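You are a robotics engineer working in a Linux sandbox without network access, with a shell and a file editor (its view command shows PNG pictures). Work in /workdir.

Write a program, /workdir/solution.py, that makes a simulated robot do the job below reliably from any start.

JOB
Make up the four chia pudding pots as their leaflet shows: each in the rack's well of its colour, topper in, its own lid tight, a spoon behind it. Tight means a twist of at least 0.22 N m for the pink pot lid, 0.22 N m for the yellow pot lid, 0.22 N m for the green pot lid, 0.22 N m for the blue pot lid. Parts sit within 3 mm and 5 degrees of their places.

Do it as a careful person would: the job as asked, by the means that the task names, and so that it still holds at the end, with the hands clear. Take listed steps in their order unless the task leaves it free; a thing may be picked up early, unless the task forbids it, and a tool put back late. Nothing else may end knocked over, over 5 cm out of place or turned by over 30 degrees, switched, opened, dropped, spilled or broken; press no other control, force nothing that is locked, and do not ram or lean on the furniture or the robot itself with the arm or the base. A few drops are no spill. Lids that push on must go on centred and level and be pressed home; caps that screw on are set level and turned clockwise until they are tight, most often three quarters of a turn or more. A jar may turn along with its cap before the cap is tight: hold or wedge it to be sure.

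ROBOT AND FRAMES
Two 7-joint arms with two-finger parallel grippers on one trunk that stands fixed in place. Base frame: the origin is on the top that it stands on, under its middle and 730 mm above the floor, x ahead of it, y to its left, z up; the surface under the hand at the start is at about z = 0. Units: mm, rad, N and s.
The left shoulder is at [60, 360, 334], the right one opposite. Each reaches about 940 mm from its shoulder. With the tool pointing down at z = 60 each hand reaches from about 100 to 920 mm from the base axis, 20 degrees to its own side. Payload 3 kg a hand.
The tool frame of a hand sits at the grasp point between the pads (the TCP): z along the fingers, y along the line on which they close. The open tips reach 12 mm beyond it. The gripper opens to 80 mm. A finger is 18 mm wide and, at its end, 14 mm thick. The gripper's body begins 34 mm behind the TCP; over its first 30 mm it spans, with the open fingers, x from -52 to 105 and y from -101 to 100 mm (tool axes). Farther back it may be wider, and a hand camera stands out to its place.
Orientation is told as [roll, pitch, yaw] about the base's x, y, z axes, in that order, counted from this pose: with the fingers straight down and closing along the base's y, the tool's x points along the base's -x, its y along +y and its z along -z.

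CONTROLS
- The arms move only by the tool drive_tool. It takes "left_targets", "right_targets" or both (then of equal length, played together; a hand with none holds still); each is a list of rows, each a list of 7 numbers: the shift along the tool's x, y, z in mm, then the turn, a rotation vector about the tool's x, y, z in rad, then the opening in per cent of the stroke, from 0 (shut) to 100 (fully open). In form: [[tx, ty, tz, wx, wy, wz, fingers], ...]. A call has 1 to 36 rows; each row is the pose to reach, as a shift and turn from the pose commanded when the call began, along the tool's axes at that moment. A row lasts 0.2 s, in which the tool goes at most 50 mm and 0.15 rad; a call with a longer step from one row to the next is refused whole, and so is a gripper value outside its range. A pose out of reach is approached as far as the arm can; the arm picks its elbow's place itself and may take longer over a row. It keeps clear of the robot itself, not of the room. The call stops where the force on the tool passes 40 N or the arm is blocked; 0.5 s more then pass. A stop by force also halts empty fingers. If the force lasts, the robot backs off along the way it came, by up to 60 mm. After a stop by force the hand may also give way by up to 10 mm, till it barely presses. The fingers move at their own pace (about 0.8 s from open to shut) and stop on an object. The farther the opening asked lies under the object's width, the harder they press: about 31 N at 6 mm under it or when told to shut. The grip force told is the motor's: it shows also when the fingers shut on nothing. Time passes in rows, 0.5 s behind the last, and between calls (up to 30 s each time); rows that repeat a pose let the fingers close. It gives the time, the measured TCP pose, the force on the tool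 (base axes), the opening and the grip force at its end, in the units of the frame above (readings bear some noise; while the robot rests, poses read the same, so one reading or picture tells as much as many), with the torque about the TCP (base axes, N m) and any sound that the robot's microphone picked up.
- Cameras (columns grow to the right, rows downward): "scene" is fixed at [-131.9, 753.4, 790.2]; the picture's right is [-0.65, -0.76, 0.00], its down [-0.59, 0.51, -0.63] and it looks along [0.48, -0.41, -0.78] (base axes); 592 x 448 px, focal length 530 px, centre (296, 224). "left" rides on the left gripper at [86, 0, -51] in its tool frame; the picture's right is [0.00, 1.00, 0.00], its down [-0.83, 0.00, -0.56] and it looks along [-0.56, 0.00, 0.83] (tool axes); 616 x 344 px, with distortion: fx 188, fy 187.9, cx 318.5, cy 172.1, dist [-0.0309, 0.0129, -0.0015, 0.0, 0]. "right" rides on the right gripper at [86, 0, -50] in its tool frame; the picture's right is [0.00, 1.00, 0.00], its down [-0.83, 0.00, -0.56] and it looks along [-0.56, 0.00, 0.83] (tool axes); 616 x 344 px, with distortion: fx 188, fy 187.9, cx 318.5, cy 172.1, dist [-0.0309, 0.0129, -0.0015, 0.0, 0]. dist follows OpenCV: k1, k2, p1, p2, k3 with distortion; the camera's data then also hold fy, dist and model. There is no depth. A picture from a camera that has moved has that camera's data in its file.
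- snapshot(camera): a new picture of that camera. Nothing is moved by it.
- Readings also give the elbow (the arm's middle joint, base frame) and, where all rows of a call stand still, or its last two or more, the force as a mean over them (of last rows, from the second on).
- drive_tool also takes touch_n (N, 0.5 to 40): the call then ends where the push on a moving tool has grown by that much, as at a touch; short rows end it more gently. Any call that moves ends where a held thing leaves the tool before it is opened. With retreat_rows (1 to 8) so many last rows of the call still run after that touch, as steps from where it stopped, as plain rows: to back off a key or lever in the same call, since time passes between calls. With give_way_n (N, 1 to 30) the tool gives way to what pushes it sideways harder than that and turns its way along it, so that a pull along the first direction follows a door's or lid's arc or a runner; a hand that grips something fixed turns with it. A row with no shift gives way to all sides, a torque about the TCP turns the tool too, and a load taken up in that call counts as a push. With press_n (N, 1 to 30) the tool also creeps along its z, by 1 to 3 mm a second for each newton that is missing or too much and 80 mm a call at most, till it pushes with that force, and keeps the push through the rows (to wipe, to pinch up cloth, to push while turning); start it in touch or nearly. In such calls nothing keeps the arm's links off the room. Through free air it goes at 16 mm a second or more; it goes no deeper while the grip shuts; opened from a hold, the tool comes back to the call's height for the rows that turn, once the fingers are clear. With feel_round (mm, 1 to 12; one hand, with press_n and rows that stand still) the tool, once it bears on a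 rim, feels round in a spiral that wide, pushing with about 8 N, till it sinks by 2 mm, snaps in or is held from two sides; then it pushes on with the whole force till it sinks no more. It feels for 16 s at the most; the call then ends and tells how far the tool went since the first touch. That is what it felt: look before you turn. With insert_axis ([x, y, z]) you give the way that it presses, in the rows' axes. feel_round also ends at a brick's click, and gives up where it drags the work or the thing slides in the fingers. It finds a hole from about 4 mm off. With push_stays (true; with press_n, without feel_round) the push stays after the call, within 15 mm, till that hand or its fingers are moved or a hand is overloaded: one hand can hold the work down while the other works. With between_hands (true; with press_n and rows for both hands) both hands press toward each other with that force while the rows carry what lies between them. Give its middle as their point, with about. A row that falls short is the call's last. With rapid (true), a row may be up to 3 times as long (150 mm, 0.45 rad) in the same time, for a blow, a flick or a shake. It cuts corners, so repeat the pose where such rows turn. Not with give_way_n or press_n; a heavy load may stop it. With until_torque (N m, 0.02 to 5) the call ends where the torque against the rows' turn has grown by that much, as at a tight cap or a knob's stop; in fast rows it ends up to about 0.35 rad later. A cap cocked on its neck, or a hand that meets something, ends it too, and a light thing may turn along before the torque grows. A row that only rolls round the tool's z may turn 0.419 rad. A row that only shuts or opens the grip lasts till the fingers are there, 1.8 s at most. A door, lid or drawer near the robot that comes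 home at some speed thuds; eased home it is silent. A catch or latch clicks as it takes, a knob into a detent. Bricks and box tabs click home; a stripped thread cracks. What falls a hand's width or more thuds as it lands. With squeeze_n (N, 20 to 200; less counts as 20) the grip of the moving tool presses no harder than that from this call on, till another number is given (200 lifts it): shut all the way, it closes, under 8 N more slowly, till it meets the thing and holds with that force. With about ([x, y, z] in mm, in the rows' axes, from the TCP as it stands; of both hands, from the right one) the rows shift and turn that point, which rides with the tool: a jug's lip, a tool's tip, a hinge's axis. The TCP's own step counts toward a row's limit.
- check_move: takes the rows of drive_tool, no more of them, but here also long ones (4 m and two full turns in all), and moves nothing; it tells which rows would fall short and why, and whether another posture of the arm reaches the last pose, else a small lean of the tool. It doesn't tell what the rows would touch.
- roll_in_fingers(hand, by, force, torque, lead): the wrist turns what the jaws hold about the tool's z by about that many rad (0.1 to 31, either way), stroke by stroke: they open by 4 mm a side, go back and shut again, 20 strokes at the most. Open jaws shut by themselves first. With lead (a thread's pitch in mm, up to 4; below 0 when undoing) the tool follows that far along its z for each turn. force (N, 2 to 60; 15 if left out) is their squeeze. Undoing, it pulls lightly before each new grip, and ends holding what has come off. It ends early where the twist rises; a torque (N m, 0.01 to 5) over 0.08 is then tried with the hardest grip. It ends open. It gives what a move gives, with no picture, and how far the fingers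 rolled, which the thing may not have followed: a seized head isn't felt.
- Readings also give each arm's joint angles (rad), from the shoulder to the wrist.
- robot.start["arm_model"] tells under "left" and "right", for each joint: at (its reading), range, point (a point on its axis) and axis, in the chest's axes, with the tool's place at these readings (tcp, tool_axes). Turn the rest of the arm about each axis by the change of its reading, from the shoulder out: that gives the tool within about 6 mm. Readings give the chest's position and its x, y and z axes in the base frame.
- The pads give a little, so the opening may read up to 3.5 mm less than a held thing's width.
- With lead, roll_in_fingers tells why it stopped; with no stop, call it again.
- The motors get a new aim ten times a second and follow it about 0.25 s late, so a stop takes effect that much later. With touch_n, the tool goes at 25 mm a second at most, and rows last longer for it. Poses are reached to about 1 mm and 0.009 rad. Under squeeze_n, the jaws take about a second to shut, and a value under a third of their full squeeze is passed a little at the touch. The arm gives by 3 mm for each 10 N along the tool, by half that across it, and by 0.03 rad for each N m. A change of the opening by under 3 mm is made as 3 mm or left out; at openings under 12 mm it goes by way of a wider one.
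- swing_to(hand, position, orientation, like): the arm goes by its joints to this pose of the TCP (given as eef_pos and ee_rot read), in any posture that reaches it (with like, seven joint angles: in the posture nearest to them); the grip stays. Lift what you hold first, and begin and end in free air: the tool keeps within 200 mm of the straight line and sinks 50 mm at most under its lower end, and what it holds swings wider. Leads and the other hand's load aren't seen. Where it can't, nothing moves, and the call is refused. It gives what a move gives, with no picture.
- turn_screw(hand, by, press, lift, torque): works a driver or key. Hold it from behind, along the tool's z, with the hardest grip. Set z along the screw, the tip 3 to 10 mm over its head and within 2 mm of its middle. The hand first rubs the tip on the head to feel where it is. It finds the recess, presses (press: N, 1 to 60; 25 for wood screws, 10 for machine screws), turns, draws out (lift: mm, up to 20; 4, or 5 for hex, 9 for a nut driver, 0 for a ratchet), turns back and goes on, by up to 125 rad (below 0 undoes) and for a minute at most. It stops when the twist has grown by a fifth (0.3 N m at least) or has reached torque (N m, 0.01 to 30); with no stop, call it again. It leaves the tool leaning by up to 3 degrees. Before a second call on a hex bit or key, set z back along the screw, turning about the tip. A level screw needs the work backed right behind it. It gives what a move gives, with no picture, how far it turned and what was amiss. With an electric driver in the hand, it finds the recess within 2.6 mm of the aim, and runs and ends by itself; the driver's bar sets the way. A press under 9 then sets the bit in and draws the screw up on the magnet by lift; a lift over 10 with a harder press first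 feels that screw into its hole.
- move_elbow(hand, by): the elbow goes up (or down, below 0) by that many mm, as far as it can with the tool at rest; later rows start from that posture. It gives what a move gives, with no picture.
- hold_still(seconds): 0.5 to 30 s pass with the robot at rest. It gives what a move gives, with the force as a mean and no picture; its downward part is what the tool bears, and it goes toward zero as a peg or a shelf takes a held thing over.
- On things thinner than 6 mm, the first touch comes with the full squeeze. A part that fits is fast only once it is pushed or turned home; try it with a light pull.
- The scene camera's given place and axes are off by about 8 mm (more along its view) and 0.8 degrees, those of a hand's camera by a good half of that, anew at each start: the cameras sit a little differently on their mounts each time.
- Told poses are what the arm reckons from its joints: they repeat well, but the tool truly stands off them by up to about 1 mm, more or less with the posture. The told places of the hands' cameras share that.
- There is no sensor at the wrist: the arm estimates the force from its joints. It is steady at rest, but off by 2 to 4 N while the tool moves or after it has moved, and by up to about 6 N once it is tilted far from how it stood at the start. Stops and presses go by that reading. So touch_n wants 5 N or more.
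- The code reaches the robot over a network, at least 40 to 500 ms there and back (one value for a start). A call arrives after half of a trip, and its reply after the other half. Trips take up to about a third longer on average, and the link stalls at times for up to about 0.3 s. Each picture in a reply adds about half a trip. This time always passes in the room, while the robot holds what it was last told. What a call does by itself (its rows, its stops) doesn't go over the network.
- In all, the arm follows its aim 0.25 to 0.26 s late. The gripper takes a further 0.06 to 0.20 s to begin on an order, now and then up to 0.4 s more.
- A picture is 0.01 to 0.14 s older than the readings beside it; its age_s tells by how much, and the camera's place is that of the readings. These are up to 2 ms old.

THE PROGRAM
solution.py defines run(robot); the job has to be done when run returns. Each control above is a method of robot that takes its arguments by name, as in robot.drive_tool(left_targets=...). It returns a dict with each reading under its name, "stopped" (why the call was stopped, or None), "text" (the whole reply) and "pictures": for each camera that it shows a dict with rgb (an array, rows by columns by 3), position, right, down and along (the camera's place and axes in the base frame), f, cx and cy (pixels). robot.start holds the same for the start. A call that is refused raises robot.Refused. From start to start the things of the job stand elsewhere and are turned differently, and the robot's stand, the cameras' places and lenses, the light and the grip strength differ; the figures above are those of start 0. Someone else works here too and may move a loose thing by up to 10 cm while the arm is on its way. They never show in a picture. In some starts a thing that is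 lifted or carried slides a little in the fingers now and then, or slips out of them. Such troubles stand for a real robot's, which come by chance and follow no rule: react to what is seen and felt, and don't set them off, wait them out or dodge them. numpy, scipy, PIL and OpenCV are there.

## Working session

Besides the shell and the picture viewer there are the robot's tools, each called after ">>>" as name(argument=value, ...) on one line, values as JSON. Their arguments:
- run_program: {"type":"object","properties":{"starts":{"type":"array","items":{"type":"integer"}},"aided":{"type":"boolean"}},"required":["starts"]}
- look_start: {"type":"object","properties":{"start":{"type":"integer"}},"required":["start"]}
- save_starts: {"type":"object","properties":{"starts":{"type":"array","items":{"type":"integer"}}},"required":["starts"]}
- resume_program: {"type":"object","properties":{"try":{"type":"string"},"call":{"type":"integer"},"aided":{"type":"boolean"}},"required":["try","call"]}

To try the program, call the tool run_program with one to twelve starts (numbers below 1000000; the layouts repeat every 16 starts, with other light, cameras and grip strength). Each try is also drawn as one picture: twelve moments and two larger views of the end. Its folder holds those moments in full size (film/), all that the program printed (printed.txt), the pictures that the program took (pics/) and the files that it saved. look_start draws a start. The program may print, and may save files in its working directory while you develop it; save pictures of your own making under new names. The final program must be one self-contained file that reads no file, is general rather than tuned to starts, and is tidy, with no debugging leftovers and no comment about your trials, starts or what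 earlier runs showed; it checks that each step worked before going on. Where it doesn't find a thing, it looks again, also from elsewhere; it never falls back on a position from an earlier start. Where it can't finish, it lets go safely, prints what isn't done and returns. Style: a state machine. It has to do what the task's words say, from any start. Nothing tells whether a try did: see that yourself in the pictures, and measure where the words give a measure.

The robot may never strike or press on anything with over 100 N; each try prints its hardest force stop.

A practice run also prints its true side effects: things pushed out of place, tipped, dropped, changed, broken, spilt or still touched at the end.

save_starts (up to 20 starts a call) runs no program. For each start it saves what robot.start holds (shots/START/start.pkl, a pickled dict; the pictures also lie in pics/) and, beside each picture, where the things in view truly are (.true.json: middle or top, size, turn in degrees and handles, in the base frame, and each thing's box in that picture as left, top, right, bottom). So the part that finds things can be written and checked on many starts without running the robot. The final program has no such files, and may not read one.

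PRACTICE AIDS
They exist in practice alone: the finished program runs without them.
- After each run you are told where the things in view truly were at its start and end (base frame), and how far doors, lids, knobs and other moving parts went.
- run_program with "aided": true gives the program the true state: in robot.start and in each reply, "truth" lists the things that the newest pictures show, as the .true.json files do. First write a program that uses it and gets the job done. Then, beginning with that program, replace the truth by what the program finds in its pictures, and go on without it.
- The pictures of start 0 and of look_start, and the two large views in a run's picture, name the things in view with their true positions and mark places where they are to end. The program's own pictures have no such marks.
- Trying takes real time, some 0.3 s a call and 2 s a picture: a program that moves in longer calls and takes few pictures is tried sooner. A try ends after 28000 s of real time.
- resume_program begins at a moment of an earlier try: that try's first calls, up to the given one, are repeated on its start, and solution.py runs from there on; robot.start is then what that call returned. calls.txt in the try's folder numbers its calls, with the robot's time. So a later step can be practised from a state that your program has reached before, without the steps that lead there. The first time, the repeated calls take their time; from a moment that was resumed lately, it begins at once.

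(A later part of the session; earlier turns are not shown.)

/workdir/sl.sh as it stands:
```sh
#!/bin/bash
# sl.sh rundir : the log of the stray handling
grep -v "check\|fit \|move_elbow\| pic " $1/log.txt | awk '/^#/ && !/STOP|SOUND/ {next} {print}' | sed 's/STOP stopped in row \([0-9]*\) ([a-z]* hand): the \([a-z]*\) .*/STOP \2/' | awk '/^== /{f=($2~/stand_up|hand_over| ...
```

>>> run_program(starts=[1129,1130,1131,1132,1133,1134,1135,1136,1137,1138,1139,1140], aided=true)

```text
start 1129: the program ran to its end; ended at 1467 s after 570 calls; force stops 0; side effects: cp lid3 on the floor; picture: runs/087_start1129/film.png
truly, at the start (base frame, mm): white pot rack middle [323.0, 350.0, 20.0], turned -90.0 degrees; pink pudding pot middle [393.0, 56.0, 39.0], turned -93.0 degrees; bamboo spoon middle [467.0, 410.0, 20.0], turned 90.0 degrees; yellow pudding pot middle [473.0, 572.0, 39.0], turned -122.0 degrees; granola topper middle [161.0, 510.0, 13.0], turned -113.0 degrees; bamboo spoon middle [467.0, 364.0, 20.0], turned 90.0 degrees; green pudding pot middle [327.0, 662.0, 39.0], turned -92.0 degrees; strawberry topper middle [321.0, 572.0, 13.0], turned -73.0 degrees; bamboo spoon middle [467.0, 318.0, 20.0], turned 90.0 degrees; blue pudding pot middle [492.0, 148.0, 39.0], turned -75.0 degrees; granola topper middle [332.0, 136.0, 13.0], turned -86.0 degrees; bamboo spoon middle [467.0, 272.0, 20.0], turned 90.0 degrees; pink pot lid middle [177.0, 628.0, 14.0], turned 97.0 degrees; yellow pot lid middle [184.0, 216.0, 14.0], turned -72.0 degrees; green pot lid middle [555.0, 43.0, 14.0], turned -69.0 degrees; blue pot lid middle [482.0, 669.0, 14.0], turned -71.0 degrees
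truly, at the end (base frame, mm): white pot rack middle [323.0, 350.0, 20.0], turned -90.0 degrees; pink pudding pot middle [449.0, 179.0, 39.0], turned -173.0 degrees; strawberry topper middle [95.0, 103.0, 13.0], turned -115.0 degrees; bamboo spoon middle [467.0, 410.0, 20.0], turned 90.0 degrees; yellow pudding pot middle [473.0, 572.0, 39.0], turned -122.0 degrees; granola topper middle [161.0, 510.0, 13.0], turned -113.0 degrees; bamboo spoon middle [467.0, 364.0, 20.0], turned 90.0 degrees; green pudding pot middle [327.0, 662.0, 39.0], turned -92.0 degrees; strawberry topper middle [321.0, 572.0, 13.0], turned -73.0 degrees; bamboo spoon middle [467.0, 318.0, 20.0], turned 90.0 degrees; blue pudding pot middle [307.0, 221.0, 45.0], turned -46.0 degrees; granola topper middle [306.0, 221.0, 84.0], turned 73.0 degrees; bamboo spoon middle [467.0, 272.0, 20.0], turned 90.0 degrees; pink pot lid middle [177.0, 628.0, 14.0], turned 97.0 degrees; yellow pot lid middle [167.0, 231.0, 14.0], turned -82.0 degrees; green pot lid middle [555.0, 43.0, 14.0], turned -69.0 degrees
blue pot in its well: the fingers closed to 0 mm instead of on the blue pot
blue pot in its well: the blue pot has left the fingers
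topper in the blue pot: the granola topper has left the fingers
blue lid on: the blue lid has left the fingers
blue lid on: the part has not been found
blue lid on: the part has not been found
blue lid on: the part has not been found
blue lid on: the part has not been found
Not done: pink pot in its well; topper in the pink pot; pink lid on; pink lid tight; spoon behind the pink pot; spoon facing the pink pot; yellow pot in its well; topper in the yellow pot; yellow lid on; yellow lid tight; spoon behind the yellow pot; spoon facing the yellow pot; green pot in its well; topper in the green pot; green lid on; green lid tight; spoon behind the green pot; spoon facing the green pot; blue lid on; blue lid tight; spoon behind the blue pot; spoon facing the blue pot

start 1130: the program ran to its end; ended at 861 s after 333 calls; force stops 0; side effects: none; picture: runs/087_start1130/film.png
truly, at the start (base frame, mm): white pot rack middle [323.0, 350.0, 20.0], turned -90.0 degrees; pink pudding pot middle [345.0, 40.0, 39.0], turned -95.0 degrees; bamboo spoon middle [468.0, 425.0, 20.0], turned 86.0 degrees; yellow pudding pot middle [500.0, 568.0, 39.0], turned -99.0 degrees; granola topper middle [174.0, 485.0, 13.0], turned -77.0 degrees; bamboo spoon middle [465.0, 379.0, 20.0], turned 86.0 degrees; green pudding pot middle [365.0, 651.0, 39.0], turned -70.0 degrees; strawberry topper middle [232.0, 578.0, 13.0], turned -88.0 degrees; bamboo spoon middle [463.0, 334.0, 20.0], turned 86.0 degrees; blue pudding pot middle [462.0, 134.0, 39.0], turned -60.0 degrees; granola topper middle [361.0, 118.0, 13.0], turned -88.0 degrees; bamboo spoon middle [460.0, 288.0, 20.0], turned 86.0 degrees; pink pot lid middle [117.0, 635.0, 14.0], turned -112.0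 degrees; yellow pot lid middle [127.0, 205.0, 14.0], turned -118.0 degrees; green pot lid middle [554.0, 29.0, 14.0], turned -93.0 degrees; blue pot lid middle [468.0, 659.0, 14.0], turned 104.0 degrees
truly, at the end (base frame, mm): white pot rack middle [326.0, 352.0, 20.0], turned -89.0 degrees; pink pudding pot middle [345.0, 40.0, 39.0], turned -95.0 degrees; strawberry topper middle [119.0, -24.0, 13.0], turned 119.0 degrees; bamboo spoon middle [468.0, 425.0, 20.0], turned 86.0 degrees; yellow pudding pot middle [500.0, 568.0, 39.0], turned -99.0 degrees; granola topper middle [174.0, 485.0, 13.0], turned -77.0 degrees; bamboo spoon middle [465.0, 379.0, 20.0], turned 86.0 degrees; green pudding pot middle [365.0, 651.0, 39.0], turned -70.0 degrees; strawberry topper middle [232.0, 578.0, 13.0], turned -88.0 degrees; bamboo spoon middle [463.0, 334.0, 20.0], turned 86.0 degrees; blue pudding pot middle [129.0, 29.0, 27.0], turned 72.0 degrees; granola topper middle [361.0, 118.0, 13.0], turned -88.0 degrees; bamboo spoon middle [460.0, 288.0, 20.0], turned 86.0 degrees; pink pot lid middle [117.0, 635.0, 14.0], turned -112.0 degrees; yellow pot lid middle [117.0, 206.0, 14.0], turned -121.0 degrees; green pot lid middle [554.0, 29.0, 14.0], turned -93.0 degrees
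blue pot in its well: the right arm was stopped on its way (stopped in row 4 (right hand): the held thing left the tool; the commanded pose is now the measured one)
blue pot in its well: the blue pot has left the fingers
blue pot in its well: the part has not been found
blue pot in its well: the part has not been found
blue pot in its well: the part has not been found
Not done: pink pot in its well; topper in the pink pot; pink lid on; pink lid tight; spoon behind the pink pot; spoon facing the pink pot; yellow pot in its well; topper in the yellow pot; yellow lid on; yellow lid tight; spoon behind the yellow pot; spoon facing the yellow pot; green pot in its well; topper in the green pot; green lid on; green lid tight; spoon behind the green pot; spoon facing the green pot; blue pot in its well; topper in the blue pot; blue lid on; blue lid tight; spoon behind the blue pot; spoon facing the blue pot

start 1131: the program ran to its end; ended at 794 s after 381 calls; force stops 0; side effects: none; picture: runs/087_start1131/film.png
truly, at the start (base frame, mm): white pot rack middle [323.0, 50.0, 20.0], turned -90.0 degrees; pink pudding pot middle [399.0, -268.0, 39.0], turned -103.0 degrees; strawberry topper middle [299.0, -242.0, 13.0], turned -85.0 degrees; bamboo spoon middle [452.0, 132.0, 20.0], turned 91.0 degrees; yellow pudding pot middle [482.0, 209.0, 39.0], turned -77.0 degrees; granola topper middle [214.0, 128.0, 13.0], turned -107.0 degrees; bamboo spoon middle [453.0, 86.0, 20.0], turned 91.0 degrees; green pudding pot middle [306.0, 354.0, 39.0], turned 125.0 degrees; strawberry topper middle [369.0, 268.0, 13.0], turned -77.0 degrees; bamboo spoon middle [454.0, 40.0, 20.0], turned 91.0 degrees; blue pudding pot middle [441.0, -111.0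, 39.0], turned -83.0 degrees; granola topper middle [336.0, -167.0, 13.0], turned -87.0 degrees; bamboo spoon middle [454.0, -6.0, 20.0], turned 91.0 degrees; pink pot lid middle [180.0, 259.0, 14.0], turned 25.0 degrees; yellow pot lid middle [185.0, -93.0, 14.0], turned -70.0 degrees; green pot lid middle [482.0, -193.0, 14.0], turned -88.0 degrees
truly, at the end (base frame, mm): white pot rack middle [322.0, 51.0, 20.0], turned -90.0 degrees; pink pudding pot middle [306.0, 180.0, 45.0], turned -65.0 degrees; strawberry topper middle [299.0, -242.0, 13.0], turned -85.0 degrees; bamboo spoon middle [452.0, 132.0, 20.0], turned 91.0 degrees; yellow pudding pot middle [482.0, 209.0, 39.0], turned -77.0 degrees; granola topper middle [214.0, 128.0, 13.0], turned -107.0 degrees; bamboo spoon middle [453.0, 86.0, 20.0], turned 91.0 degrees; green pudding pot middle [306.0, 354.0, 39.0], turned 125.0 degrees; strawberry topper middle [306.0, 179.0, 84.0], turned 177.0 degrees; bamboo spoon middle [454.0, 40.0, 20.0], turned 91.0 degrees; blue pudding pot middle [150.0, 29.0, 39.0], turned 86.0 degrees; granola topper middle [336.0, -167.0, 13.0], turned -87.0 degrees; bamboo spoon middle [454.0, -6.0, 20.0], turned 91.0 degrees; pink pot lid middle [306.0, 180.0, 91.0], turned -40.0 degrees; yellow pot lid middle [185.0, -93.0, 14.0], turned -70.0 degrees; green pot lid middle [482.0, -193.0, 14.0], turned -88.0 degrees
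pink pot in its well: the pink pot has left the fingers
topper in the pink pot: the strawberry topper has left the fingers
pink lid on: the pink lid has left the fingers
Not done: pink lid tight; spoon behind the pink pot; spoon facing the pink pot; yellow pot in its well; topper in the yellow pot; yellow lid on; yellow lid tight; spoon behind the yellow pot; spoon facing the yellow pot; green pot in its well; topper in the green pot; green lid on; green lid tight; spoon behind the green pot; spoon facing the green pot; blue pot in its well; topper in the blue pot; blue lid on; blue lid tight; spoon behind the blue pot; spoon facing the blue pot

start 1132: the program ran to its end; ended at 1460 s after 644 calls; force stops 0; side effects: none; picture: runs/087_start1132/film.png
truly, at the start (base frame, mm): white pot rack middle [336.0, 51.0, 20.0], turned -90.0 degrees; pink pudding pot middle [381.0, -257.0, 39.0], turned -86.0 degrees; strawberry topper middle [133.0, -224.0, 13.0], turned -61.0 degrees; bamboo spoon middle [471.0, 119.0, 20.0], turned 90.0 degrees; yellow pudding pot middle [483.0, 253.0, 39.0], turned -95.0 degrees; granola topper middle [184.0, 194.0, 13.0], turned -105.0 degrees; bamboo spoon middle [471.0, 73.0, 20.0], turned 90.0 degrees; green pudding pot middle [347.0, 352.0, 39.0], turned -102.0 degrees; strawberry topper middle [329.0, 271.0, 13.0], turned -79.0 degrees; bamboo spoon middle [471.0, 27.0, 20.0], turned 90.0 degrees; blue pudding pot middle [462.0, -135.0, 39.0], turned -97.0 degrees; granola topper middle [319.0, -165.0, 13.0], turned -95.0 degrees; bamboo spoon middle [471.0, -19.0, 20.0], turned 90.0 degrees; pink pot lid middle [193.0, 352.0, 14.0], turned -54.0 degrees; yellow pot lid middle [206.0, -96.0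, 14.0], turned 174.0 degrees; green pot lid middle [504.0, -256.0, 14.0], turned -96.0 degrees
truly, at the end (base frame, mm): white pot rack middle [336.0, 51.0, 20.0], turned -90.0 degrees; pink pudding pot middle [381.0, -257.0, 39.0], turned -86.0 degrees; strawberry topper middle [133.0, -224.0, 13.0], turned -61.0 degrees; bamboo spoon middle [471.0, 119.0, 20.0], turned 90.0 degrees; granola topper middle [184.0, 194.0, 13.0], turned -105.0 degrees; bamboo spoon middle [471.0, 73.0, 20.0], turned 90.0 degrees; green pudding pot middle [347.0, 352.0, 39.0], turned -102.0 degrees; strawberry topper middle [329.0, 271.0, 13.0], turned -79.0 degrees; bamboo spoon middle [471.0, 27.0, 20.0], turned 90.0 degrees; blue pudding pot middle [462.0, -135.0, 39.0], turned -97.0 degrees; granola topper middle [322.0, 94.0, 84.0], turned -126.0 degrees; bamboo spoon middle [471.0, -19.0, 20.0], turned 90.0 degrees; pink pot lid middle [193.0, 352.0, 14.0], turned -54.0 degrees; yellow pot lid middle [322.0, 94.0, 91.0], turned 79.0 degrees; green pot lid middle [504.0, -256.0, 14.0], turned -96.0 degrees; blue pot lid middle [522.0, 368.0, 14.0], turned -89.0 degrees
yellow pot in its well: the right arm was stopped on its way (stopped in row 4 (right hand): the held thing left the tool; the commanded pose is now the measured one)
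Looking round: the fingers met something beside the yellow pot
yellow pot in its well: the yellow pot has left the fingers
topper in the yellow pot: the granola topper has left the fingers
Looking round: the hand cannot bring the yellow lid to its place
yellow lid on: the yellow lid has left the fingers
Not done: pink pot in its well; topper in the pink pot; pink lid on; pink lid tight; spoon behind the pink pot; spoon facing the pink pot; yellow lid tight; spoon behind the yellow pot; spoon facing the yellow pot; green pot in its well; topper in the green pot; green lid on; green lid tight; spoon behind the green pot; spoon facing the green pot; blue pot in its well; topper in the blue pot; blue lid on; blue lid tight; spoon behind the blue pot; spoon facing the blue pot

start 1133: the program ran to its end; ended at 804 s after 376 calls; force stops 1, the hardest at 40 N; side effects: none; picture: runs/087_start1133/film.png
truly, at the start (base frame, mm): white pot rack middle [334.0, 347.0, 20.0], turned -90.0 degrees; pink pudding pot middle [330.0, 36.0, 39.0], turned -97.0 degrees; strawberry topper middle [119.0, 66.0, 13.0], turned -91.0 degrees; bamboo spoon middle [470.0, 419.0, 20.0], turned 90.0 degrees; yellow pudding pot middle [457.0, 559.0, 39.0], turned -106.0 degrees; granola topper middle [114.0, 486.0, 13.0], turned -91.0 degrees; bamboo spoon middle [470.0, 373.0, 20.0], turned 90.0 degrees; green pudding pot middle [365.0, 673.0, 39.0], turned -68.0 degrees; strawberry topper middle [363.0, 576.0, 13.0], turned 120.0 degrees; bamboo spoon middle [470.0, 327.0, 20.0], turned 90.0 degrees; blue pudding pot middle [488.0, 185.0, 39.0], turned -116.0 degrees; granola topper middle [397.0, 117.0, 13.0], turned -175.0 degrees; bamboo spoon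 middle [470.0, 281.0, 20.0], turned 90.0 degrees; pink pot lid middle [217.0, 541.0, 14.0], turned -28.0 degrees; yellow pot lid middle [185.0, 162.0, 14.0], turned -79.0 degrees; green pot lid middle [498.0, 11.0, 14.0], turned 98.0 degrees
truly, at the end (base frame, mm): white pot rack middle [334.0, 347.0, 20.0], turned -90.0 degrees; pink pudding pot middle [329.0, 36.0, 39.0], turned -97.0 degrees; strawberry topper middle [319.0, 303.0, 84.0], turned -113.0 degrees; bamboo spoon middle [470.0, 419.0, 20.0], turned 90.0 degrees; yellow pudding pot middle [457.0, 559.0, 39.0], turned -106.0 degrees; granola topper middle [114.0, 486.0, 13.0], turned -91.0 degrees; bamboo spoon middle [470.0, 373.0, 20.0], turned 90.0 degrees; green pudding pot middle [319.0, 303.0, 45.0], turned -126.0 degrees; strawberry topper middle [404.0, 538.0, 13.0], turned 110.0 degrees; bamboo spoon middle [470.0, 327.0, 20.0], turned 90.0 degrees; blue pudding pot middle [488.0, 185.0, 39.0], turned -116.0 degrees; granola topper middle [397.0, 117.0, 13.0], turned -175.0 degrees; bamboo spoon middle [470.0, 281.0, 20.0], turned 90.0 degrees; pink pot lid middle [217.0, 541.0, 14.0], turned -28.0 degrees; yellow pot lid middle [185.0, 162.0, 14.0], turned -79.0 degrees; green pot lid middle [319.0, 303.0, 91.0], turned 113.0 degrees
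green pot in its well: the green pot has left the fingers
topper in the green pot: the strawberry topper has left the fingers
green lid on: the green lid has left the fingers
Not done: pink pot in its well; topper in the pink pot; pink lid on; pink lid tight; spoon behind the pink pot; spoon facing the pink pot; yellow pot in its well; topper in the yellow pot; yellow lid on; yellow lid tight; spoon behind the yellow pot; spoon facing the yellow pot; green lid tight; spoon behind the green pot; spoon facing the green pot; blue pot in its well; topper in the blue pot; blue lid on; blue lid tight; spoon behind the blue pot; spoon facing the blue pot

start 1134: the program ran to its end; ended at 977 s after 400 calls; force stops 0; side effects: none; picture: runs/087_start1134/film.png
truly, at the start (base frame, mm): white pot rack middle [323.0, 350.0, 20.0], turned -90.0 degrees; pink pudding pot middle [331.0, 32.0, 39.0], turned -91.0 degrees; strawberry topper middle [149.0, 45.0, 13.0], turned -81.0 degrees; bamboo spoon middle [456.0, 421.0, 20.0], turned 91.0 degrees; yellow pudding pot middle [464.0, 571.0, 39.0], turned -64.0 degrees; granola topper middle [180.0, 489.0, 13.0], turned -67.0 degrees; bamboo spoon middle [457.0, 375.0, 20.0], turned 91.0 degrees; green pudding pot middle [368.0, 661.0, 39.0], turned -68.0 degrees; strawberry topper middle [209.0, 572.0, 13.0], turned -88.0 degrees; bamboo spoon middle [458.0, 329.0, 20.0], turned 91.0 degrees; blue pudding pot middle [457.0, 195.0, 39.0], turned -102.0 degrees; granola topper middle [330.0, 110.0, 13.0], turned -73.0 degrees; bamboo spoon middle [458.0, 283.0, 20.0], turned 91.0 degrees; pink pot lid middle [141.0, 664.0, 14.0], turned -64.0 degrees; yellow pot lid middle [137.0, 177.0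, 14.0], turned -104.0 degrees; green pot lid middle [524.0, 76.0, 14.0], turned -30.0 degrees
truly, at the end (base frame, mm): white pot rack middle [320.0, 351.0, 20.0], turned -91.0 degrees; pink pudding pot middle [331.0, 32.0, 39.0], turned -91.0 degrees; strawberry topper middle [149.0, 45.0, 13.0], turned -81.0 degrees; bamboo spoon middle [458.0, 424.0, 20.0], turned 90.0 degrees; yellow pudding pot middle [464.0, 571.0, 39.0], turned -64.0 degrees; granola topper middle [180.0, 489.0, 13.0], turned -67.0 degrees; bamboo spoon middle [458.0, 378.0, 20.0], turned 90.0 degrees; green pudding pot middle [368.0, 661.0, 39.0], turned -68.0 degrees; strawberry topper middle [209.0, 572.0, 13.0], turned -88.0 degrees; bamboo spoon middle [458.0, 332.0, 20.0], turned 90.0 degrees; blue pudding pot middle [303.0, 221.0, 45.0], turned 17.0 degrees; granola topper middle [303.0, 221.0, 84.0], turned -172.0 degrees; bamboo spoon middle [460.0, 286.0, 20.0], turned 90.0 degrees; pink pot lid middle [141.0, 664.0, 14.0], turned -64.0 degrees; yellow pot lid middle [137.0, 177.0, 14.0], turned -104.0 degrees; green pot lid middle [524.0, 76.0, 14.0], turned -30.0 degrees
blue pot in its well: the blue pot has left the fingers
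Looking round: the fingers met something beside the blue pot
topper in the blue pot: the granola topper has left the fingers
blue lid on: the blue lid has left the fingers
Not done: pink pot in its well; topper in the pink pot; pink lid on; pink lid tight; spoon behind the pink pot; spoon facing the pink pot; yellow pot in its well; topper in the yellow pot; yellow lid on; yellow lid tight; spoon behind the yellow pot; spoon facing the yellow pot; green pot in its well; topper in the green pot; green lid on; green lid tight; spoon behind the green pot; spoon facing the green pot; blue lid tight; spoon behind the blue pot; spoon facing the blue pot

start 1135: the program ran to its end; ended at 1061 s after 464 calls; force stops 0; side effects: cp lid1 on the floor; picture: runs/087_start1135/film.png
truly, at the start (base frame, mm): white pot rack middle [300.0, 50.0, 20.0], turned -89.0 degrees; pink pudding pot middle [325.0, -255.0, 39.0], turned -90.0 degrees; strawberry topper middle [177.0, -263.0, 13.0], turned 40.0 degrees; bamboo spoon middle [463.0, 152.0, 20.0], turned 77.0 degrees; yellow pudding pot middle [415.0, 266.0, 39.0], turned -102.0 degrees; granola topper middle [134.0, 144.0, 13.0], turned -55.0 degrees; bamboo spoon middle [453.0, 107.0, 20.0], turned 77.0 degrees; green pudding pot middle [324.0, 363.0, 39.0], turned -69.0 degrees; strawberry topper middle [327.0, 276.0, 13.0], turned -109.0 degrees; bamboo spoon middle [442.0, 62.0, 20.0], turned 77.0 degrees; blue pudding pot middle [443.0, -121.0, 39.0], turned -94.0 degrees; granola topper middle [343.0, -172.0, 13.0], turned 108.0 degrees; bamboo spoon middle [432.0, 17.0, 20.0], turned 77.0 degrees; pink pot lid middle [220.0, 345.0, 14.0], turned -96.0 degrees; yellow pot lid middle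 [185.0, -146.0, 14.0], turned -118.0 degrees; green pot lid middle [505.0, -279.0, 14.0], turned -67.0 degrees
truly, at the end (base frame, mm): white pot rack middle [300.0, 50.0, 20.0], turned -89.0 degrees; pink pudding pot middle [325.0, -255.0, 39.0], turned -90.0 degrees; strawberry topper middle [177.0, -263.0, 13.0], turned 40.0 degrees; bamboo spoon middle [522.0, 88.0, 4.0], turned 9.0 degrees; yellow pudding pot middle [284.0, 94.0, 45.0], turned -39.0 degrees; granola topper middle [284.0, 94.0, 84.0], turned -35.0 degrees; bamboo spoon middle [462.0, 101.0, 20.0], turned 72.0 degrees; green pudding pot middle [324.0, 363.0, 39.0], turned -69.0 degrees; strawberry topper middle [327.0, 276.0, 13.0], turned -109.0 degrees; bamboo spoon middle [449.0, 58.0, 20.0], turned 72.0 degrees; blue pudding pot middle [443.0, -121.0, 39.0], turned -94.0 degrees; granola topper middle [369.0, -142.0, 13.0], turned 105.0 degrees; bamboo spoon middle [436.0, 14.0, 20.0], turned 73.0 degrees; pink pot lid middle [220.0, 345.0, 14.0], turned -96.0 degrees; green pot lid middle [505.0, -279.0, 14.0], turned -67.0 degrees; blue pot lid middle [550.0, 367.0, 14.0], turned -108.0 degrees
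yellow pot in its well: the yellow pot has left the fingers
topper in the yellow pot: the granola topper has left the fingers
yellow lid on: the yellow lid has left the fingers
yellow lid on: the part has not been found
yellow lid on: the part has not been found
yellow lid on: the part has not been found
yellow lid on: the part has not been found
Not done: pink pot in its well; topper in the pink pot; pink lid on; pink lid tight; spoon behind the pink pot; spoon facing the pink pot; yellow lid on; yellow lid tight; spoon behind the yellow pot; spoon facing the yellow pot; green pot in its well; topper in the green pot; green lid on; green lid tight; spoon behind the green pot; spoon facing the green pot; blue pot in its well; topper in the blue pot; blue lid on; blue lid tight; spoon behind the blue pot; spoon facing the blue pot

start 1136: the program ran to its end; ended at 1206 s after 487 calls; force stops 0; side effects: cp lid3 on the floor; picture: runs/087_start1136/film.png
truly, at the start (base frame, mm): white pot rack middle [323.0, 250.0, 20.0], turned -90.0 degrees; pink pudding pot middle [370.0, -64.0, 39.0], turned -104.0 degrees; strawberry topper middle [281.0, -59.0, 13.0], turned 85.0 degrees; bamboo spoon middle [471.0, 319.0, 20.0], turned 90.0 degrees; yellow pudding pot middle [442.0, 415.0, 39.0], turned -78.0 degrees; granola topper middle [213.0, 480.0, 13.0], turned -117.0 degrees; bamboo spoon middle [471.0, 273.0, 20.0], turned 90.0 degrees; green pudding pot middle [310.0, 547.0, 39.0], turned 106.0 degrees; strawberry topper middle [345.0, 470.0, 13.0], turned -93.0 degrees; bamboo spoon middle [471.0, 227.0, 20.0], turned 90.0 degrees; blue pudding pot middle [429.0, 97.0, 39.0], turned -107.0 degrees; granola topper middle [323.0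, 11.0, 13.0], turned -89.0 degrees; bamboo spoon middle [471.0, 181.0, 20.0], turned 90.0 degrees; pink pot lid middle [100.0, 504.0, 14.0], turned -139.0 degrees; green pot lid middle [506.0, -87.0, 14.0], turned 72.0 degrees; blue pot lid middle [460.0, 560.0, 14.0], turned -71.0 degrees
truly, at the end (base frame, mm): white pot rack middle [323.0, 250.0, 20.0], turned -90.0 degrees; pink pudding pot middle [370.0, -64.0, 39.0], turned -104.0 degrees; strawberry topper middle [281.0, -59.0, 13.0], turned 85.0 degrees; bamboo spoon middle [471.0, 319.0, 20.0], turned 90.0 degrees; yellow pudding pot middle [442.0, 415.0, 39.0], turned -78.0 degrees; granola topper middle [213.0, 480.0, 13.0], turned -117.0 degrees; bamboo spoon middle [471.0, 273.0, 20.0], turned 90.0 degrees; green pudding pot middle [310.0, 547.0, 39.0], turned 106.0 degrees; strawberry topper middle [345.0, 470.0, 13.0], turned -93.0 degrees; bamboo spoon middle [471.0, 227.0, 20.0], turned 90.0 degrees; blue pudding pot middle [308.0, 122.0, 45.0], turned 64.0 degrees; granola topper middle [309.0, 122.0, 84.0], turned -95.0 degrees; bamboo spoon middle [471.0, 181.0, 20.0], turned 90.0 degrees; pink pot lid middle [100.0, 504.0, 14.0], turned -139.0 degrees; yellow pot lid middle [153.0, 148.0, 14.0], turned -113.0 degrees; green pot lid middle [506.0, -87.0, 14.0], turned 72.0 degrees
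blue pot in its well: the blue pot has left the fingers
topper in the blue pot: the granola topper has left the fingers
blue lid on: the blue lid has left the fingers
blue lid on: the part has not been found
blue lid on: the part has not been found
blue lid on: the part has not been found
blue lid on: the part has not been found
Not done: pink pot in its well; topper in the pink pot; pink lid on; pink lid tight; spoon behind the pink pot; spoon facing the pink pot; yellow pot in its well; topper in the yellow pot; yellow lid on; yellow lid tight; spoon behind the yellow pot; spoon facing the yellow pot; green pot in its well; topper in the green pot; green lid on; green lid tight; spoon behind the green pot; spoon facing the green pot; blue lid on; blue lid tight; spoon behind the blue pot; spoon facing the blue pot

start 1137: the program ran to its end; ended at 1236 s after 510 calls; force stops 0; side effects: cp lid3 on the floor; picture: runs/087_start1137/film.png
truly, at the start (base frame, mm): white pot rack middle [334.0, 148.0, 20.0], turned -90.0 degrees; pink pudding pot middle [390.0, -167.0, 39.0], turned -106.0 degrees; strawberry topper middle [110.0, -144.0, 13.0], turned -77.0 degrees; bamboo spoon middle [466.0, 183.0, 20.0], turned 89.0 degrees; yellow pudding pot middle [449.0, 327.0, 39.0], turned -119.0 degrees; granola topper middle [195.0, 371.0, 13.0], turned -103.0 degrees; bamboo spoon middle [465.0, 137.0, 20.0], turned 89.0 degrees; green pudding pot middle [376.0, 461.0, 39.0], turned -89.0 degrees; strawberry topper middle [227.0, 295.0, 13.0], turned -85.0 degrees; bamboo spoon middle [464.0, 91.0, 20.0], turned 89.0 degrees; blue pudding pot middle [478.0, -68.0, 39.0], turned -109.0 degrees; granola topper middle [347.0, -84.0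, 13.0], turned -162.0 degrees; bamboo spoon middle [463.0, 45.0, 20.0], turned 89.0 degrees; pink pot lid middle [198.0, 465.0, 14.0], turned -78.0 degrees; yellow pot lid middle [240.0, -107.0, 14.0], turned -66.0 degrees; green pot lid middle [470.0, -173.0, 14.0], turned 0.0 degrees
truly, at the end (base frame, mm): white pot rack middle [334.0, 148.0, 20.0], turned -90.0 degrees; pink pudding pot middle [390.0, -167.0, 39.0], turned -106.0 degrees; strawberry topper middle [110.0, -144.0, 13.0], turned -77.0 degrees; bamboo spoon middle [473.0, 182.0, 20.0], turned 83.0 degrees; yellow pudding pot middle [449.0, 327.0, 39.0], turned -119.0 degrees; granola topper middle [195.0, 371.0, 13.0], turned -103.0 degrees; bamboo spoon middle [468.0, 136.0, 20.0], turned 83.0 degrees; green pudding pot middle [376.0, 461.0, 39.0], turned -89.0 degrees; strawberry topper middle [227.0, 295.0, 13.0], turned -85.0 degrees; bamboo spoon middle [453.0, 84.0, 21.0], turned 100.0 degrees; blue pudding pot middle [321.0, 20.0, 45.0], turned 143.0 degrees; granola topper middle [321.0, 20.0, 84.0], turned 164.0 degrees; bamboo spoon middle [462.0, 41.0, 19.0], turned 106.0 degrees; pink pot lid middle [198.0, 465.0, 14.0], turned -78.0 degrees; yellow pot lid middle [240.0, -107.0, 14.0], turned -66.0 degrees; green pot lid middle [470.0, -173.0, 14.0], turned 0.0 degrees
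blue pot in its well: the blue pot has left the fingers
topper in the blue pot: the granola topper has left the fingers
blue lid on: the blue lid has left the fingers
blue lid on: the part has not been found
blue lid on: the part has not been found
blue lid on: the part has not been found
blue lid on: the part has not been found
Not done: pink pot in its well; topper in the pink pot; pink lid on; pink lid tight; spoon behind the pink pot; spoon facing the pink pot; yellow pot in its well; topper in the yellow pot; yellow lid on; yellow lid tight; spoon behind the yellow pot; spoon facing the yellow pot; green pot in its well; topper in the green pot; green lid on; green lid tight; spoon behind the green pot; spoon facing the green pot; blue lid on; blue lid tight; spoon behind the blue pot; spoon facing the blue pot

start 1138: the program ran to its end; ended at 2419 s after 1030 calls; force stops 6, the hardest at 55 N; side effects: none; picture: runs/087_start1138/film.png
truly, at the start (base frame, mm): white pot rack middle [272.0, 51.0, 20.0], turned -89.0 degrees; pink pudding pot middle [300.0, -273.0, 39.0], turned -83.0 degrees; strawberry topper middle [81.0, -221.0, 13.0], turned -115.0 degrees; bamboo spoon middle [421.0, 119.0, 20.0], turned 90.0 degrees; yellow pudding pot middle [399.0, 185.0, 39.0], turned -94.0 degrees; granola topper middle [50.0, 153.0, 13.0], turned -94.0 degrees; bamboo spoon middle [421.0, 73.0, 20.0], turned 90.0 degrees; green pudding pot middle [270.0, 363.0, 39.0], turned -152.0 degrees; strawberry topper middle [151.0, 137.0, 13.0], turned -80.0 degrees; bamboo spoon middle [421.0, 27.0, 20.0], turned 90.0 degrees; blue pudding pot middle [436.0, -142.0, 39.0], turned -96.0 degrees; granola topper middle [345.0, -196.0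, 13.0], turned -92.0 degrees; bamboo spoon middle [421.0, -19.0, 20.0], turned 90.0 degrees; pink pot lid middle [161.0, 250.0, 14.0], turned -168.0 degrees; yellow pot lid middle [199.0, -205.0, 14.0], turned -123.0 degrees; green pot lid middle [458.0, -279.0, 14.0], turned -88.0 degrees
truly, at the end (base frame, mm): white pot rack middle [275.0, 52.0, 20.0], turned -88.0 degrees; pink pudding pot middle [300.0, -273.0, 39.0], turned -83.0 degrees; strawberry topper middle [81.0, -221.0, 13.0], turned -115.0 degrees; bamboo spoon middle [421.0, 119.0, 20.0], turned 90.0 degrees; yellow pudding pot middle [476.0, 253.0, 39.0], turned -153.0 degrees; granola topper middle [48.0, 155.0, 13.0], turned -93.0 degrees; bamboo spoon middle [421.0, 73.0, 20.0], turned 90.0 degrees; green pudding pot middle [48.0, -91.0, 28.0], turned -87.0 degrees; strawberry topper middle [87.0, -90.0, 28.0], turned 90.0 degrees; bamboo spoon middle [421.0, 27.0, 20.0], turned 90.0 degrees; blue pudding pot middle [436.0, -142.0, 39.0], turned -96.0 degrees; granola topper middle [345.0, -196.0, 13.0], turned -92.0 degrees; bamboo spoon middle [421.0, -19.0, 20.0], turned 90.0 degrees; pink pot lid middle [161.0, 250.0, 14.0], turned -168.0 degrees; yellow pot lid middle [199.0, -205.0, 14.0], turned -123.0 degrees; green pot lid middle [94.0, -90.0, 29.0], turned 82.0 degrees
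green pot in its well: the green pot has left the fingers
topper in the green pot: the strawberry topper has left the fingers
green lid on: the green lid has left the fingers
Looking round: the right arm was stopped on its way (stopped in row 8 (right hand): the force on the tool passed its limit at 40 N (the readings are from after the stop); the commanded pose is now the measured one)
Looking round: the left arm was stopped on its way (stopped in row 18 (left hand): the force on the tool passed its limit at 40 N (the readings are from after the stop); the commanded pose is now the measured one)
Looking round: the right arm was stopped on its way (stopped in row 18 (right hand): the force on the tool passed its limit at 40 N (the readings are from after the stop); the commanded pose is now the measured one)
Looking round: the left arm was stopped on its way (stopped in row 19 (left hand): the force on the tool passed its limit at 40 N (the readings are from after the stop); the commanded pose is now the measured one)
Looking round: the green lid does not stand
Looking round: the right arm was stopped on its way (stopped in row 2 (right hand): the force on the tool passed its limit at 55 N (the readings are from after the stop); the commanded pose is now the measured one)
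Looking round: the left arm was stopped on its way (stopped in row 26 (left hand): the force on the tool passed its limit at 40 N (the readings are from after the stop); the commanded pose is now the measured one)
green lid on: the part has not been found
green lid on: the part has not been found
green lid on: the part has not been found
Not done: pink pot in its well; topper in the pink pot; pink lid on; pink lid tight; spoon behind the pink pot; spoon facing the pink pot; yellow pot in its well; topper in the yellow pot; yellow lid on; yellow lid tight; spoon behind the yellow pot; spoon facing the yellow pot; green lid on; green lid tight; spoon behind the green pot; spoon facing the green pot; blue pot in its well; topper in the blue pot; blue lid on; blue lid tight; spoon behind the blue pot; spoon facing the blue pot

start 1139: the program ran to its end; ended at 1130 s after 542 calls; force stops 0; side effects: none; picture: runs/087_start1139/film.png
truly, at the start (base frame, mm): white pot rack middle [323.0, 150.0, 20.0], turned -90.0 degrees; pink pudding pot middle [320.0, -150.0, 39.0], turned -79.0 degrees; bamboo spoon middle [457.0, 176.0, 20.0], turned 89.0 degrees; yellow pudding pot middle [478.0, 306.0, 39.0], turned -102.0 degrees; granola topper middle [164.0, 242.0, 13.0], turned -110.0 degrees; bamboo spoon middle [457.0, 130.0, 20.0], turned 89.0 degrees; green pudding pot middle [326.0, 476.0, 39.0], turned 101.0 degrees; strawberry topper middle [201.0, 332.0, 13.0], turned -74.0 degrees; bamboo spoon middle [456.0, 84.0, 20.0], turned 89.0 degrees; blue pudding pot middle [460.0, -54.0, 39.0], turned -94.0 degrees; granola topper middle [384.0, -67.0, 13.0], turned -101.0 degrees; bamboo spoon middle [456.0, 38.0, 20.0], turned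 89.0 degrees; pink pot lid middle [193.0, 431.0, 14.0], turned -27.0 degrees; yellow pot lid middle [230.0, -91.0, 14.0], turned -54.0 degrees; green pot lid middle [514.0, -184.0, 14.0], turned -111.0 degrees; blue pot lid middle [445.0, 406.0, 14.0], turned -114.0 degrees
truly, at the end (base frame, mm): white pot rack middle [323.0, 151.0, 20.0], turned -90.0 degrees; pink pudding pot middle [320.0, -150.0, 39.0], turned -79.0 degrees; strawberry topper middle [115.0, -89.0, 13.0], turned -64.0 degrees; bamboo spoon middle [457.0, 176.0, 20.0], turned 89.0 degrees; yellow pudding pot middle [307.0, 194.0, 45.0], turned -120.0 degrees; granola topper middle [164.0, 242.0, 13.0], turned -110.0 degrees; bamboo spoon middle [457.0, 130.0, 20.0], turned 89.0 degrees; green pudding pot middle [326.0, 476.0, 39.0], turned 101.0 degrees; strawberry topper middle [201.0, 332.0, 13.0], turned -74.0 degrees; bamboo spoon middle [456.0, 84.0, 20.0], turned 89.0 degrees; blue pudding pot middle [460.0, -54.0, 39.0], turned -93.0 degrees; granola topper middle [308.0, 193.0, 84.0], turned -135.0 degrees; bamboo spoon middle [456.0, 38.0, 20.0], turned 89.0 degrees; pink pot lid middle [193.0, 431.0, 14.0], turned -27.0 degrees; yellow pot lid middle [307.0, 194.0, 91.0], turned -149.0 degrees; green pot lid middle [514.0, -184.0, 14.0], turned -111.0 degrees
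yellow pot in its well: the yellow pot has left the fingers
Looking round: the right arm cannot go on
topper in the yellow pot: the granola topper has left the fingers
yellow lid on: the yellow lid has left the fingers
Not done: pink pot in its well; topper in the pink pot; pink lid on; pink lid tight; spoon behind the pink pot; spoon facing the pink pot; yellow lid tight; spoon behind the yellow pot; spoon facing the yellow pot; green pot in its well; topper in the green pot; green lid on; green lid tight; spoon behind the green pot; spoon facing the green pot; blue pot in its well; topper in the blue pot; blue lid on; blue lid tight; spoon behind the blue pot; spoon facing the blue pot

start 1140: the program ran to its end; ended at 513 s after 249 calls; force stops 0; side effects: none; picture: runs/087_start1140/film.png
truly, at the start (base frame, mm): white pot rack middle [323.0, 350.0, 20.0], turned -90.0 degrees; pink pudding pot middle [392.0, 34.0, 39.0], turned -29.0 degrees; bamboo spoon middle [460.0, 412.0, 20.0], turned 92.0 degrees; yellow pudding pot middle [484.0, 493.0, 39.0], turned -86.0 degrees; granola topper middle [128.0, 526.0, 13.0], turned -92.0 degrees; bamboo spoon middle [462.0, 366.0, 20.0], turned 92.0 degrees; green pudding pot middle [341.0, 666.0, 39.0], turned -91.0 degrees; strawberry topper middle [363.0, 589.0, 13.0], turned -66.0 degrees; bamboo spoon middle [463.0, 320.0, 20.0], turned 92.0 degrees; blue pudding pot middle [444.0, 184.0, 39.0], turned -60.0 degrees; granola topper middle [353.0, 135.0, 13.0], turned -93.0 degrees; bamboo spoon middle [464.0, 274.0, 20.0], turned 92.0 degrees; pink pot lid middle [152.0, 626.0, 14.0], turned -82.0 degrees; yellow pot lid middle [185.0, 243.0, 14.0], turned -100.0 degrees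; green pot lid middle [499.0, 51.0, 14.0], turned -70.0 degrees; blue pot lid middle [549.0, 645.0, 14.0], turned -94.0 degrees
truly, at the end (base frame, mm): white pot rack middle [319.0, 351.0, 20.0], turned -92.0 degrees; pink pudding pot middle [392.0, 34.0, 39.0], turned -29.0 degrees; strawberry topper middle [108.0, 160.0, 13.0], turned 166.0 degrees; bamboo spoon middle [460.0, 412.0, 20.0], turned 92.0 degrees; yellow pudding pot middle [484.0, 493.0, 39.0], turned -86.0 degrees; granola topper middle [128.0, 526.0, 13.0], turned -92.0 degrees; bamboo spoon middle [462.0, 366.0, 20.0], turned 92.0 degrees; green pudding pot middle [341.0, 666.0, 39.0], turned -91.0 degrees; strawberry topper middle [363.0, 589.0, 13.0], turned -66.0 degrees; bamboo spoon middle [463.0, 320.0, 20.0], turned 92.0 degrees; blue pudding pot middle [300.0, 222.0, 45.0], turned -110.0 degrees; granola topper middle [300.0, 222.0, 84.0], turned -90.0 degrees; bamboo spoon middle [464.0, 274.0, 20.0], turned 92.0 degrees; pink pot lid middle [152.0, 626.0, 14.0], turned -82.0 degrees; yellow pot lid middle [185.0, 243.0, 14.0], turned -100.0 degrees; green pot lid middle [499.0, 51.0, 14.0], turned -70.0 degrees
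blue pot in its well: the blue pot has left the fingers
topper in the blue pot: the granola topper has left the fingers
blue lid on: the blue lid has left the fingers
Not done: pink pot in its well; topper in the pink pot; pink lid on; pink lid tight; spoon behind the pink pot; spoon facing the pink pot; yellow pot in its well; topper in the yellow pot; yellow lid on; yellow lid tight; spoon behind the yellow pot; spoon facing the yellow pot; green pot in its well; topper in the green pot; green lid on; green lid tight; spoon behind the green pot; spoon facing the green pot; blue lid tight; spoon behind the blue pot; spoon facing the blue pot
```

```bash
cd /workdir; W=125 ./sl.sh runs/087_start1138 | sed -n '/DROP green lid/,$p' | head -16; echo; W=125 ./sl.sh runs/087_start1130 | head -16
```

```text
DROP green lid [ 458.2 -279.8  140.1] 23
!! green lid on: the green lid has left the fingers
   look_at None
   find_astray True [('green lid', array([ 424.2, -449.9,   25.8]), 146, 72)]
   find_astray True [('green lid', array([ 427.5, -453.5,   13.8]), 180, 0)]
   approach right green lid [ 427.5 -453.5   27.5] cost 42 yaw 330 lean 0 hold 7.5+0 tilt 0
== hand_over 
   measure_load [ 0.4  0.1 -6.1] lean -89.5
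== lay_down 
#391 l9 t927 [120.1 -63.9  18.9] [-70.1  -0. ] F [ 0.2 -0.2 -3.3] Mz -0.11 w58.8 touch_n=7.0 STOP force
STATE 395
   find_astray True [('green lid', array([302.5, -35. ,  71.8]), 61, -42)]
   find_astray True [('green lid', array([302.1, -35.1,  71.6]), 59, -42)]
   approach right green lid [293.5 -27.2  64.5] cost 8 yaw 138 lean -12 hold 20.0+0 tilt 0
== lay_down 
#482 r9 t1134 [120.7 -90.9  91. ] [ 0.3 47.3] F [ 1.7 -0.3 -2.1] Mz -0.36 w58.8 STOP force

STATE 44
!! blue pot in its well: the right arm was stopped on its way (stopped in row 4 (right hand): the held thing left the tool; t
   look_at [304.2 221.3  -9.3] tilt 0.7 sup 0.50
   find_astray True [('blue pot', array([455.2, 215.1,  25.4]), 90, 148)]
   find_astray True [('blue pot', array([455.5, 215.3,  26.4]), 91, 148)]
   approach left blue pot [488.6 194.7  26.9] cost 40 yaw 328 lean -12 hold 60.0+0 tilt -10
== lay_down 
   measure_load [-59.   -0.4  11.7] lean 68.5
STATE 128
DROP blue pot [281.  187.2 140.2] 52
!! blue pot in its well: the blue pot has left the fingers
   look_at [313.4 221.8  -9.5] tilt 0.5 sup 0.50
   find_astray True [('blue pot', array([129.4,  28.4,  27. ]), 92, -18)]
   find_astray True [('blue pot', array([130. ,  27.4,  25.8]), 89, -18)]
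STATE 200
!! blue pot in its well: the part has not been found
```

```bash
cd /workdir && ls && cat build.sh && diff -r src src_v086 && wc -l src/*.py && awk 'length>120' src/*.py | head
```

```text
build.sh
dev
exp
lg.sh
mont.py
pics
pm.py
res.sh
runs
sh.sh
shots
sl.sh
solution.py
src
src_v047
src_v053
src_v056
src_v062
src_v071
src_v083
src_v084
src_v086
start0
tr.sh
v
#!/bin/bash
# build.sh [experiment files]
cd /workdir; cat src/*.py "$@" > solution.py; python3 -c "import ast;ast.parse(open('/workdir/solution.py').read())"
    94 src/a_geom.py
   245 src/b_arm.py
   274 src/c_sight.py
   436 src/d_shapes.py
   419 src/e_room.py
   809 src/f_job.py
  2277 total
```

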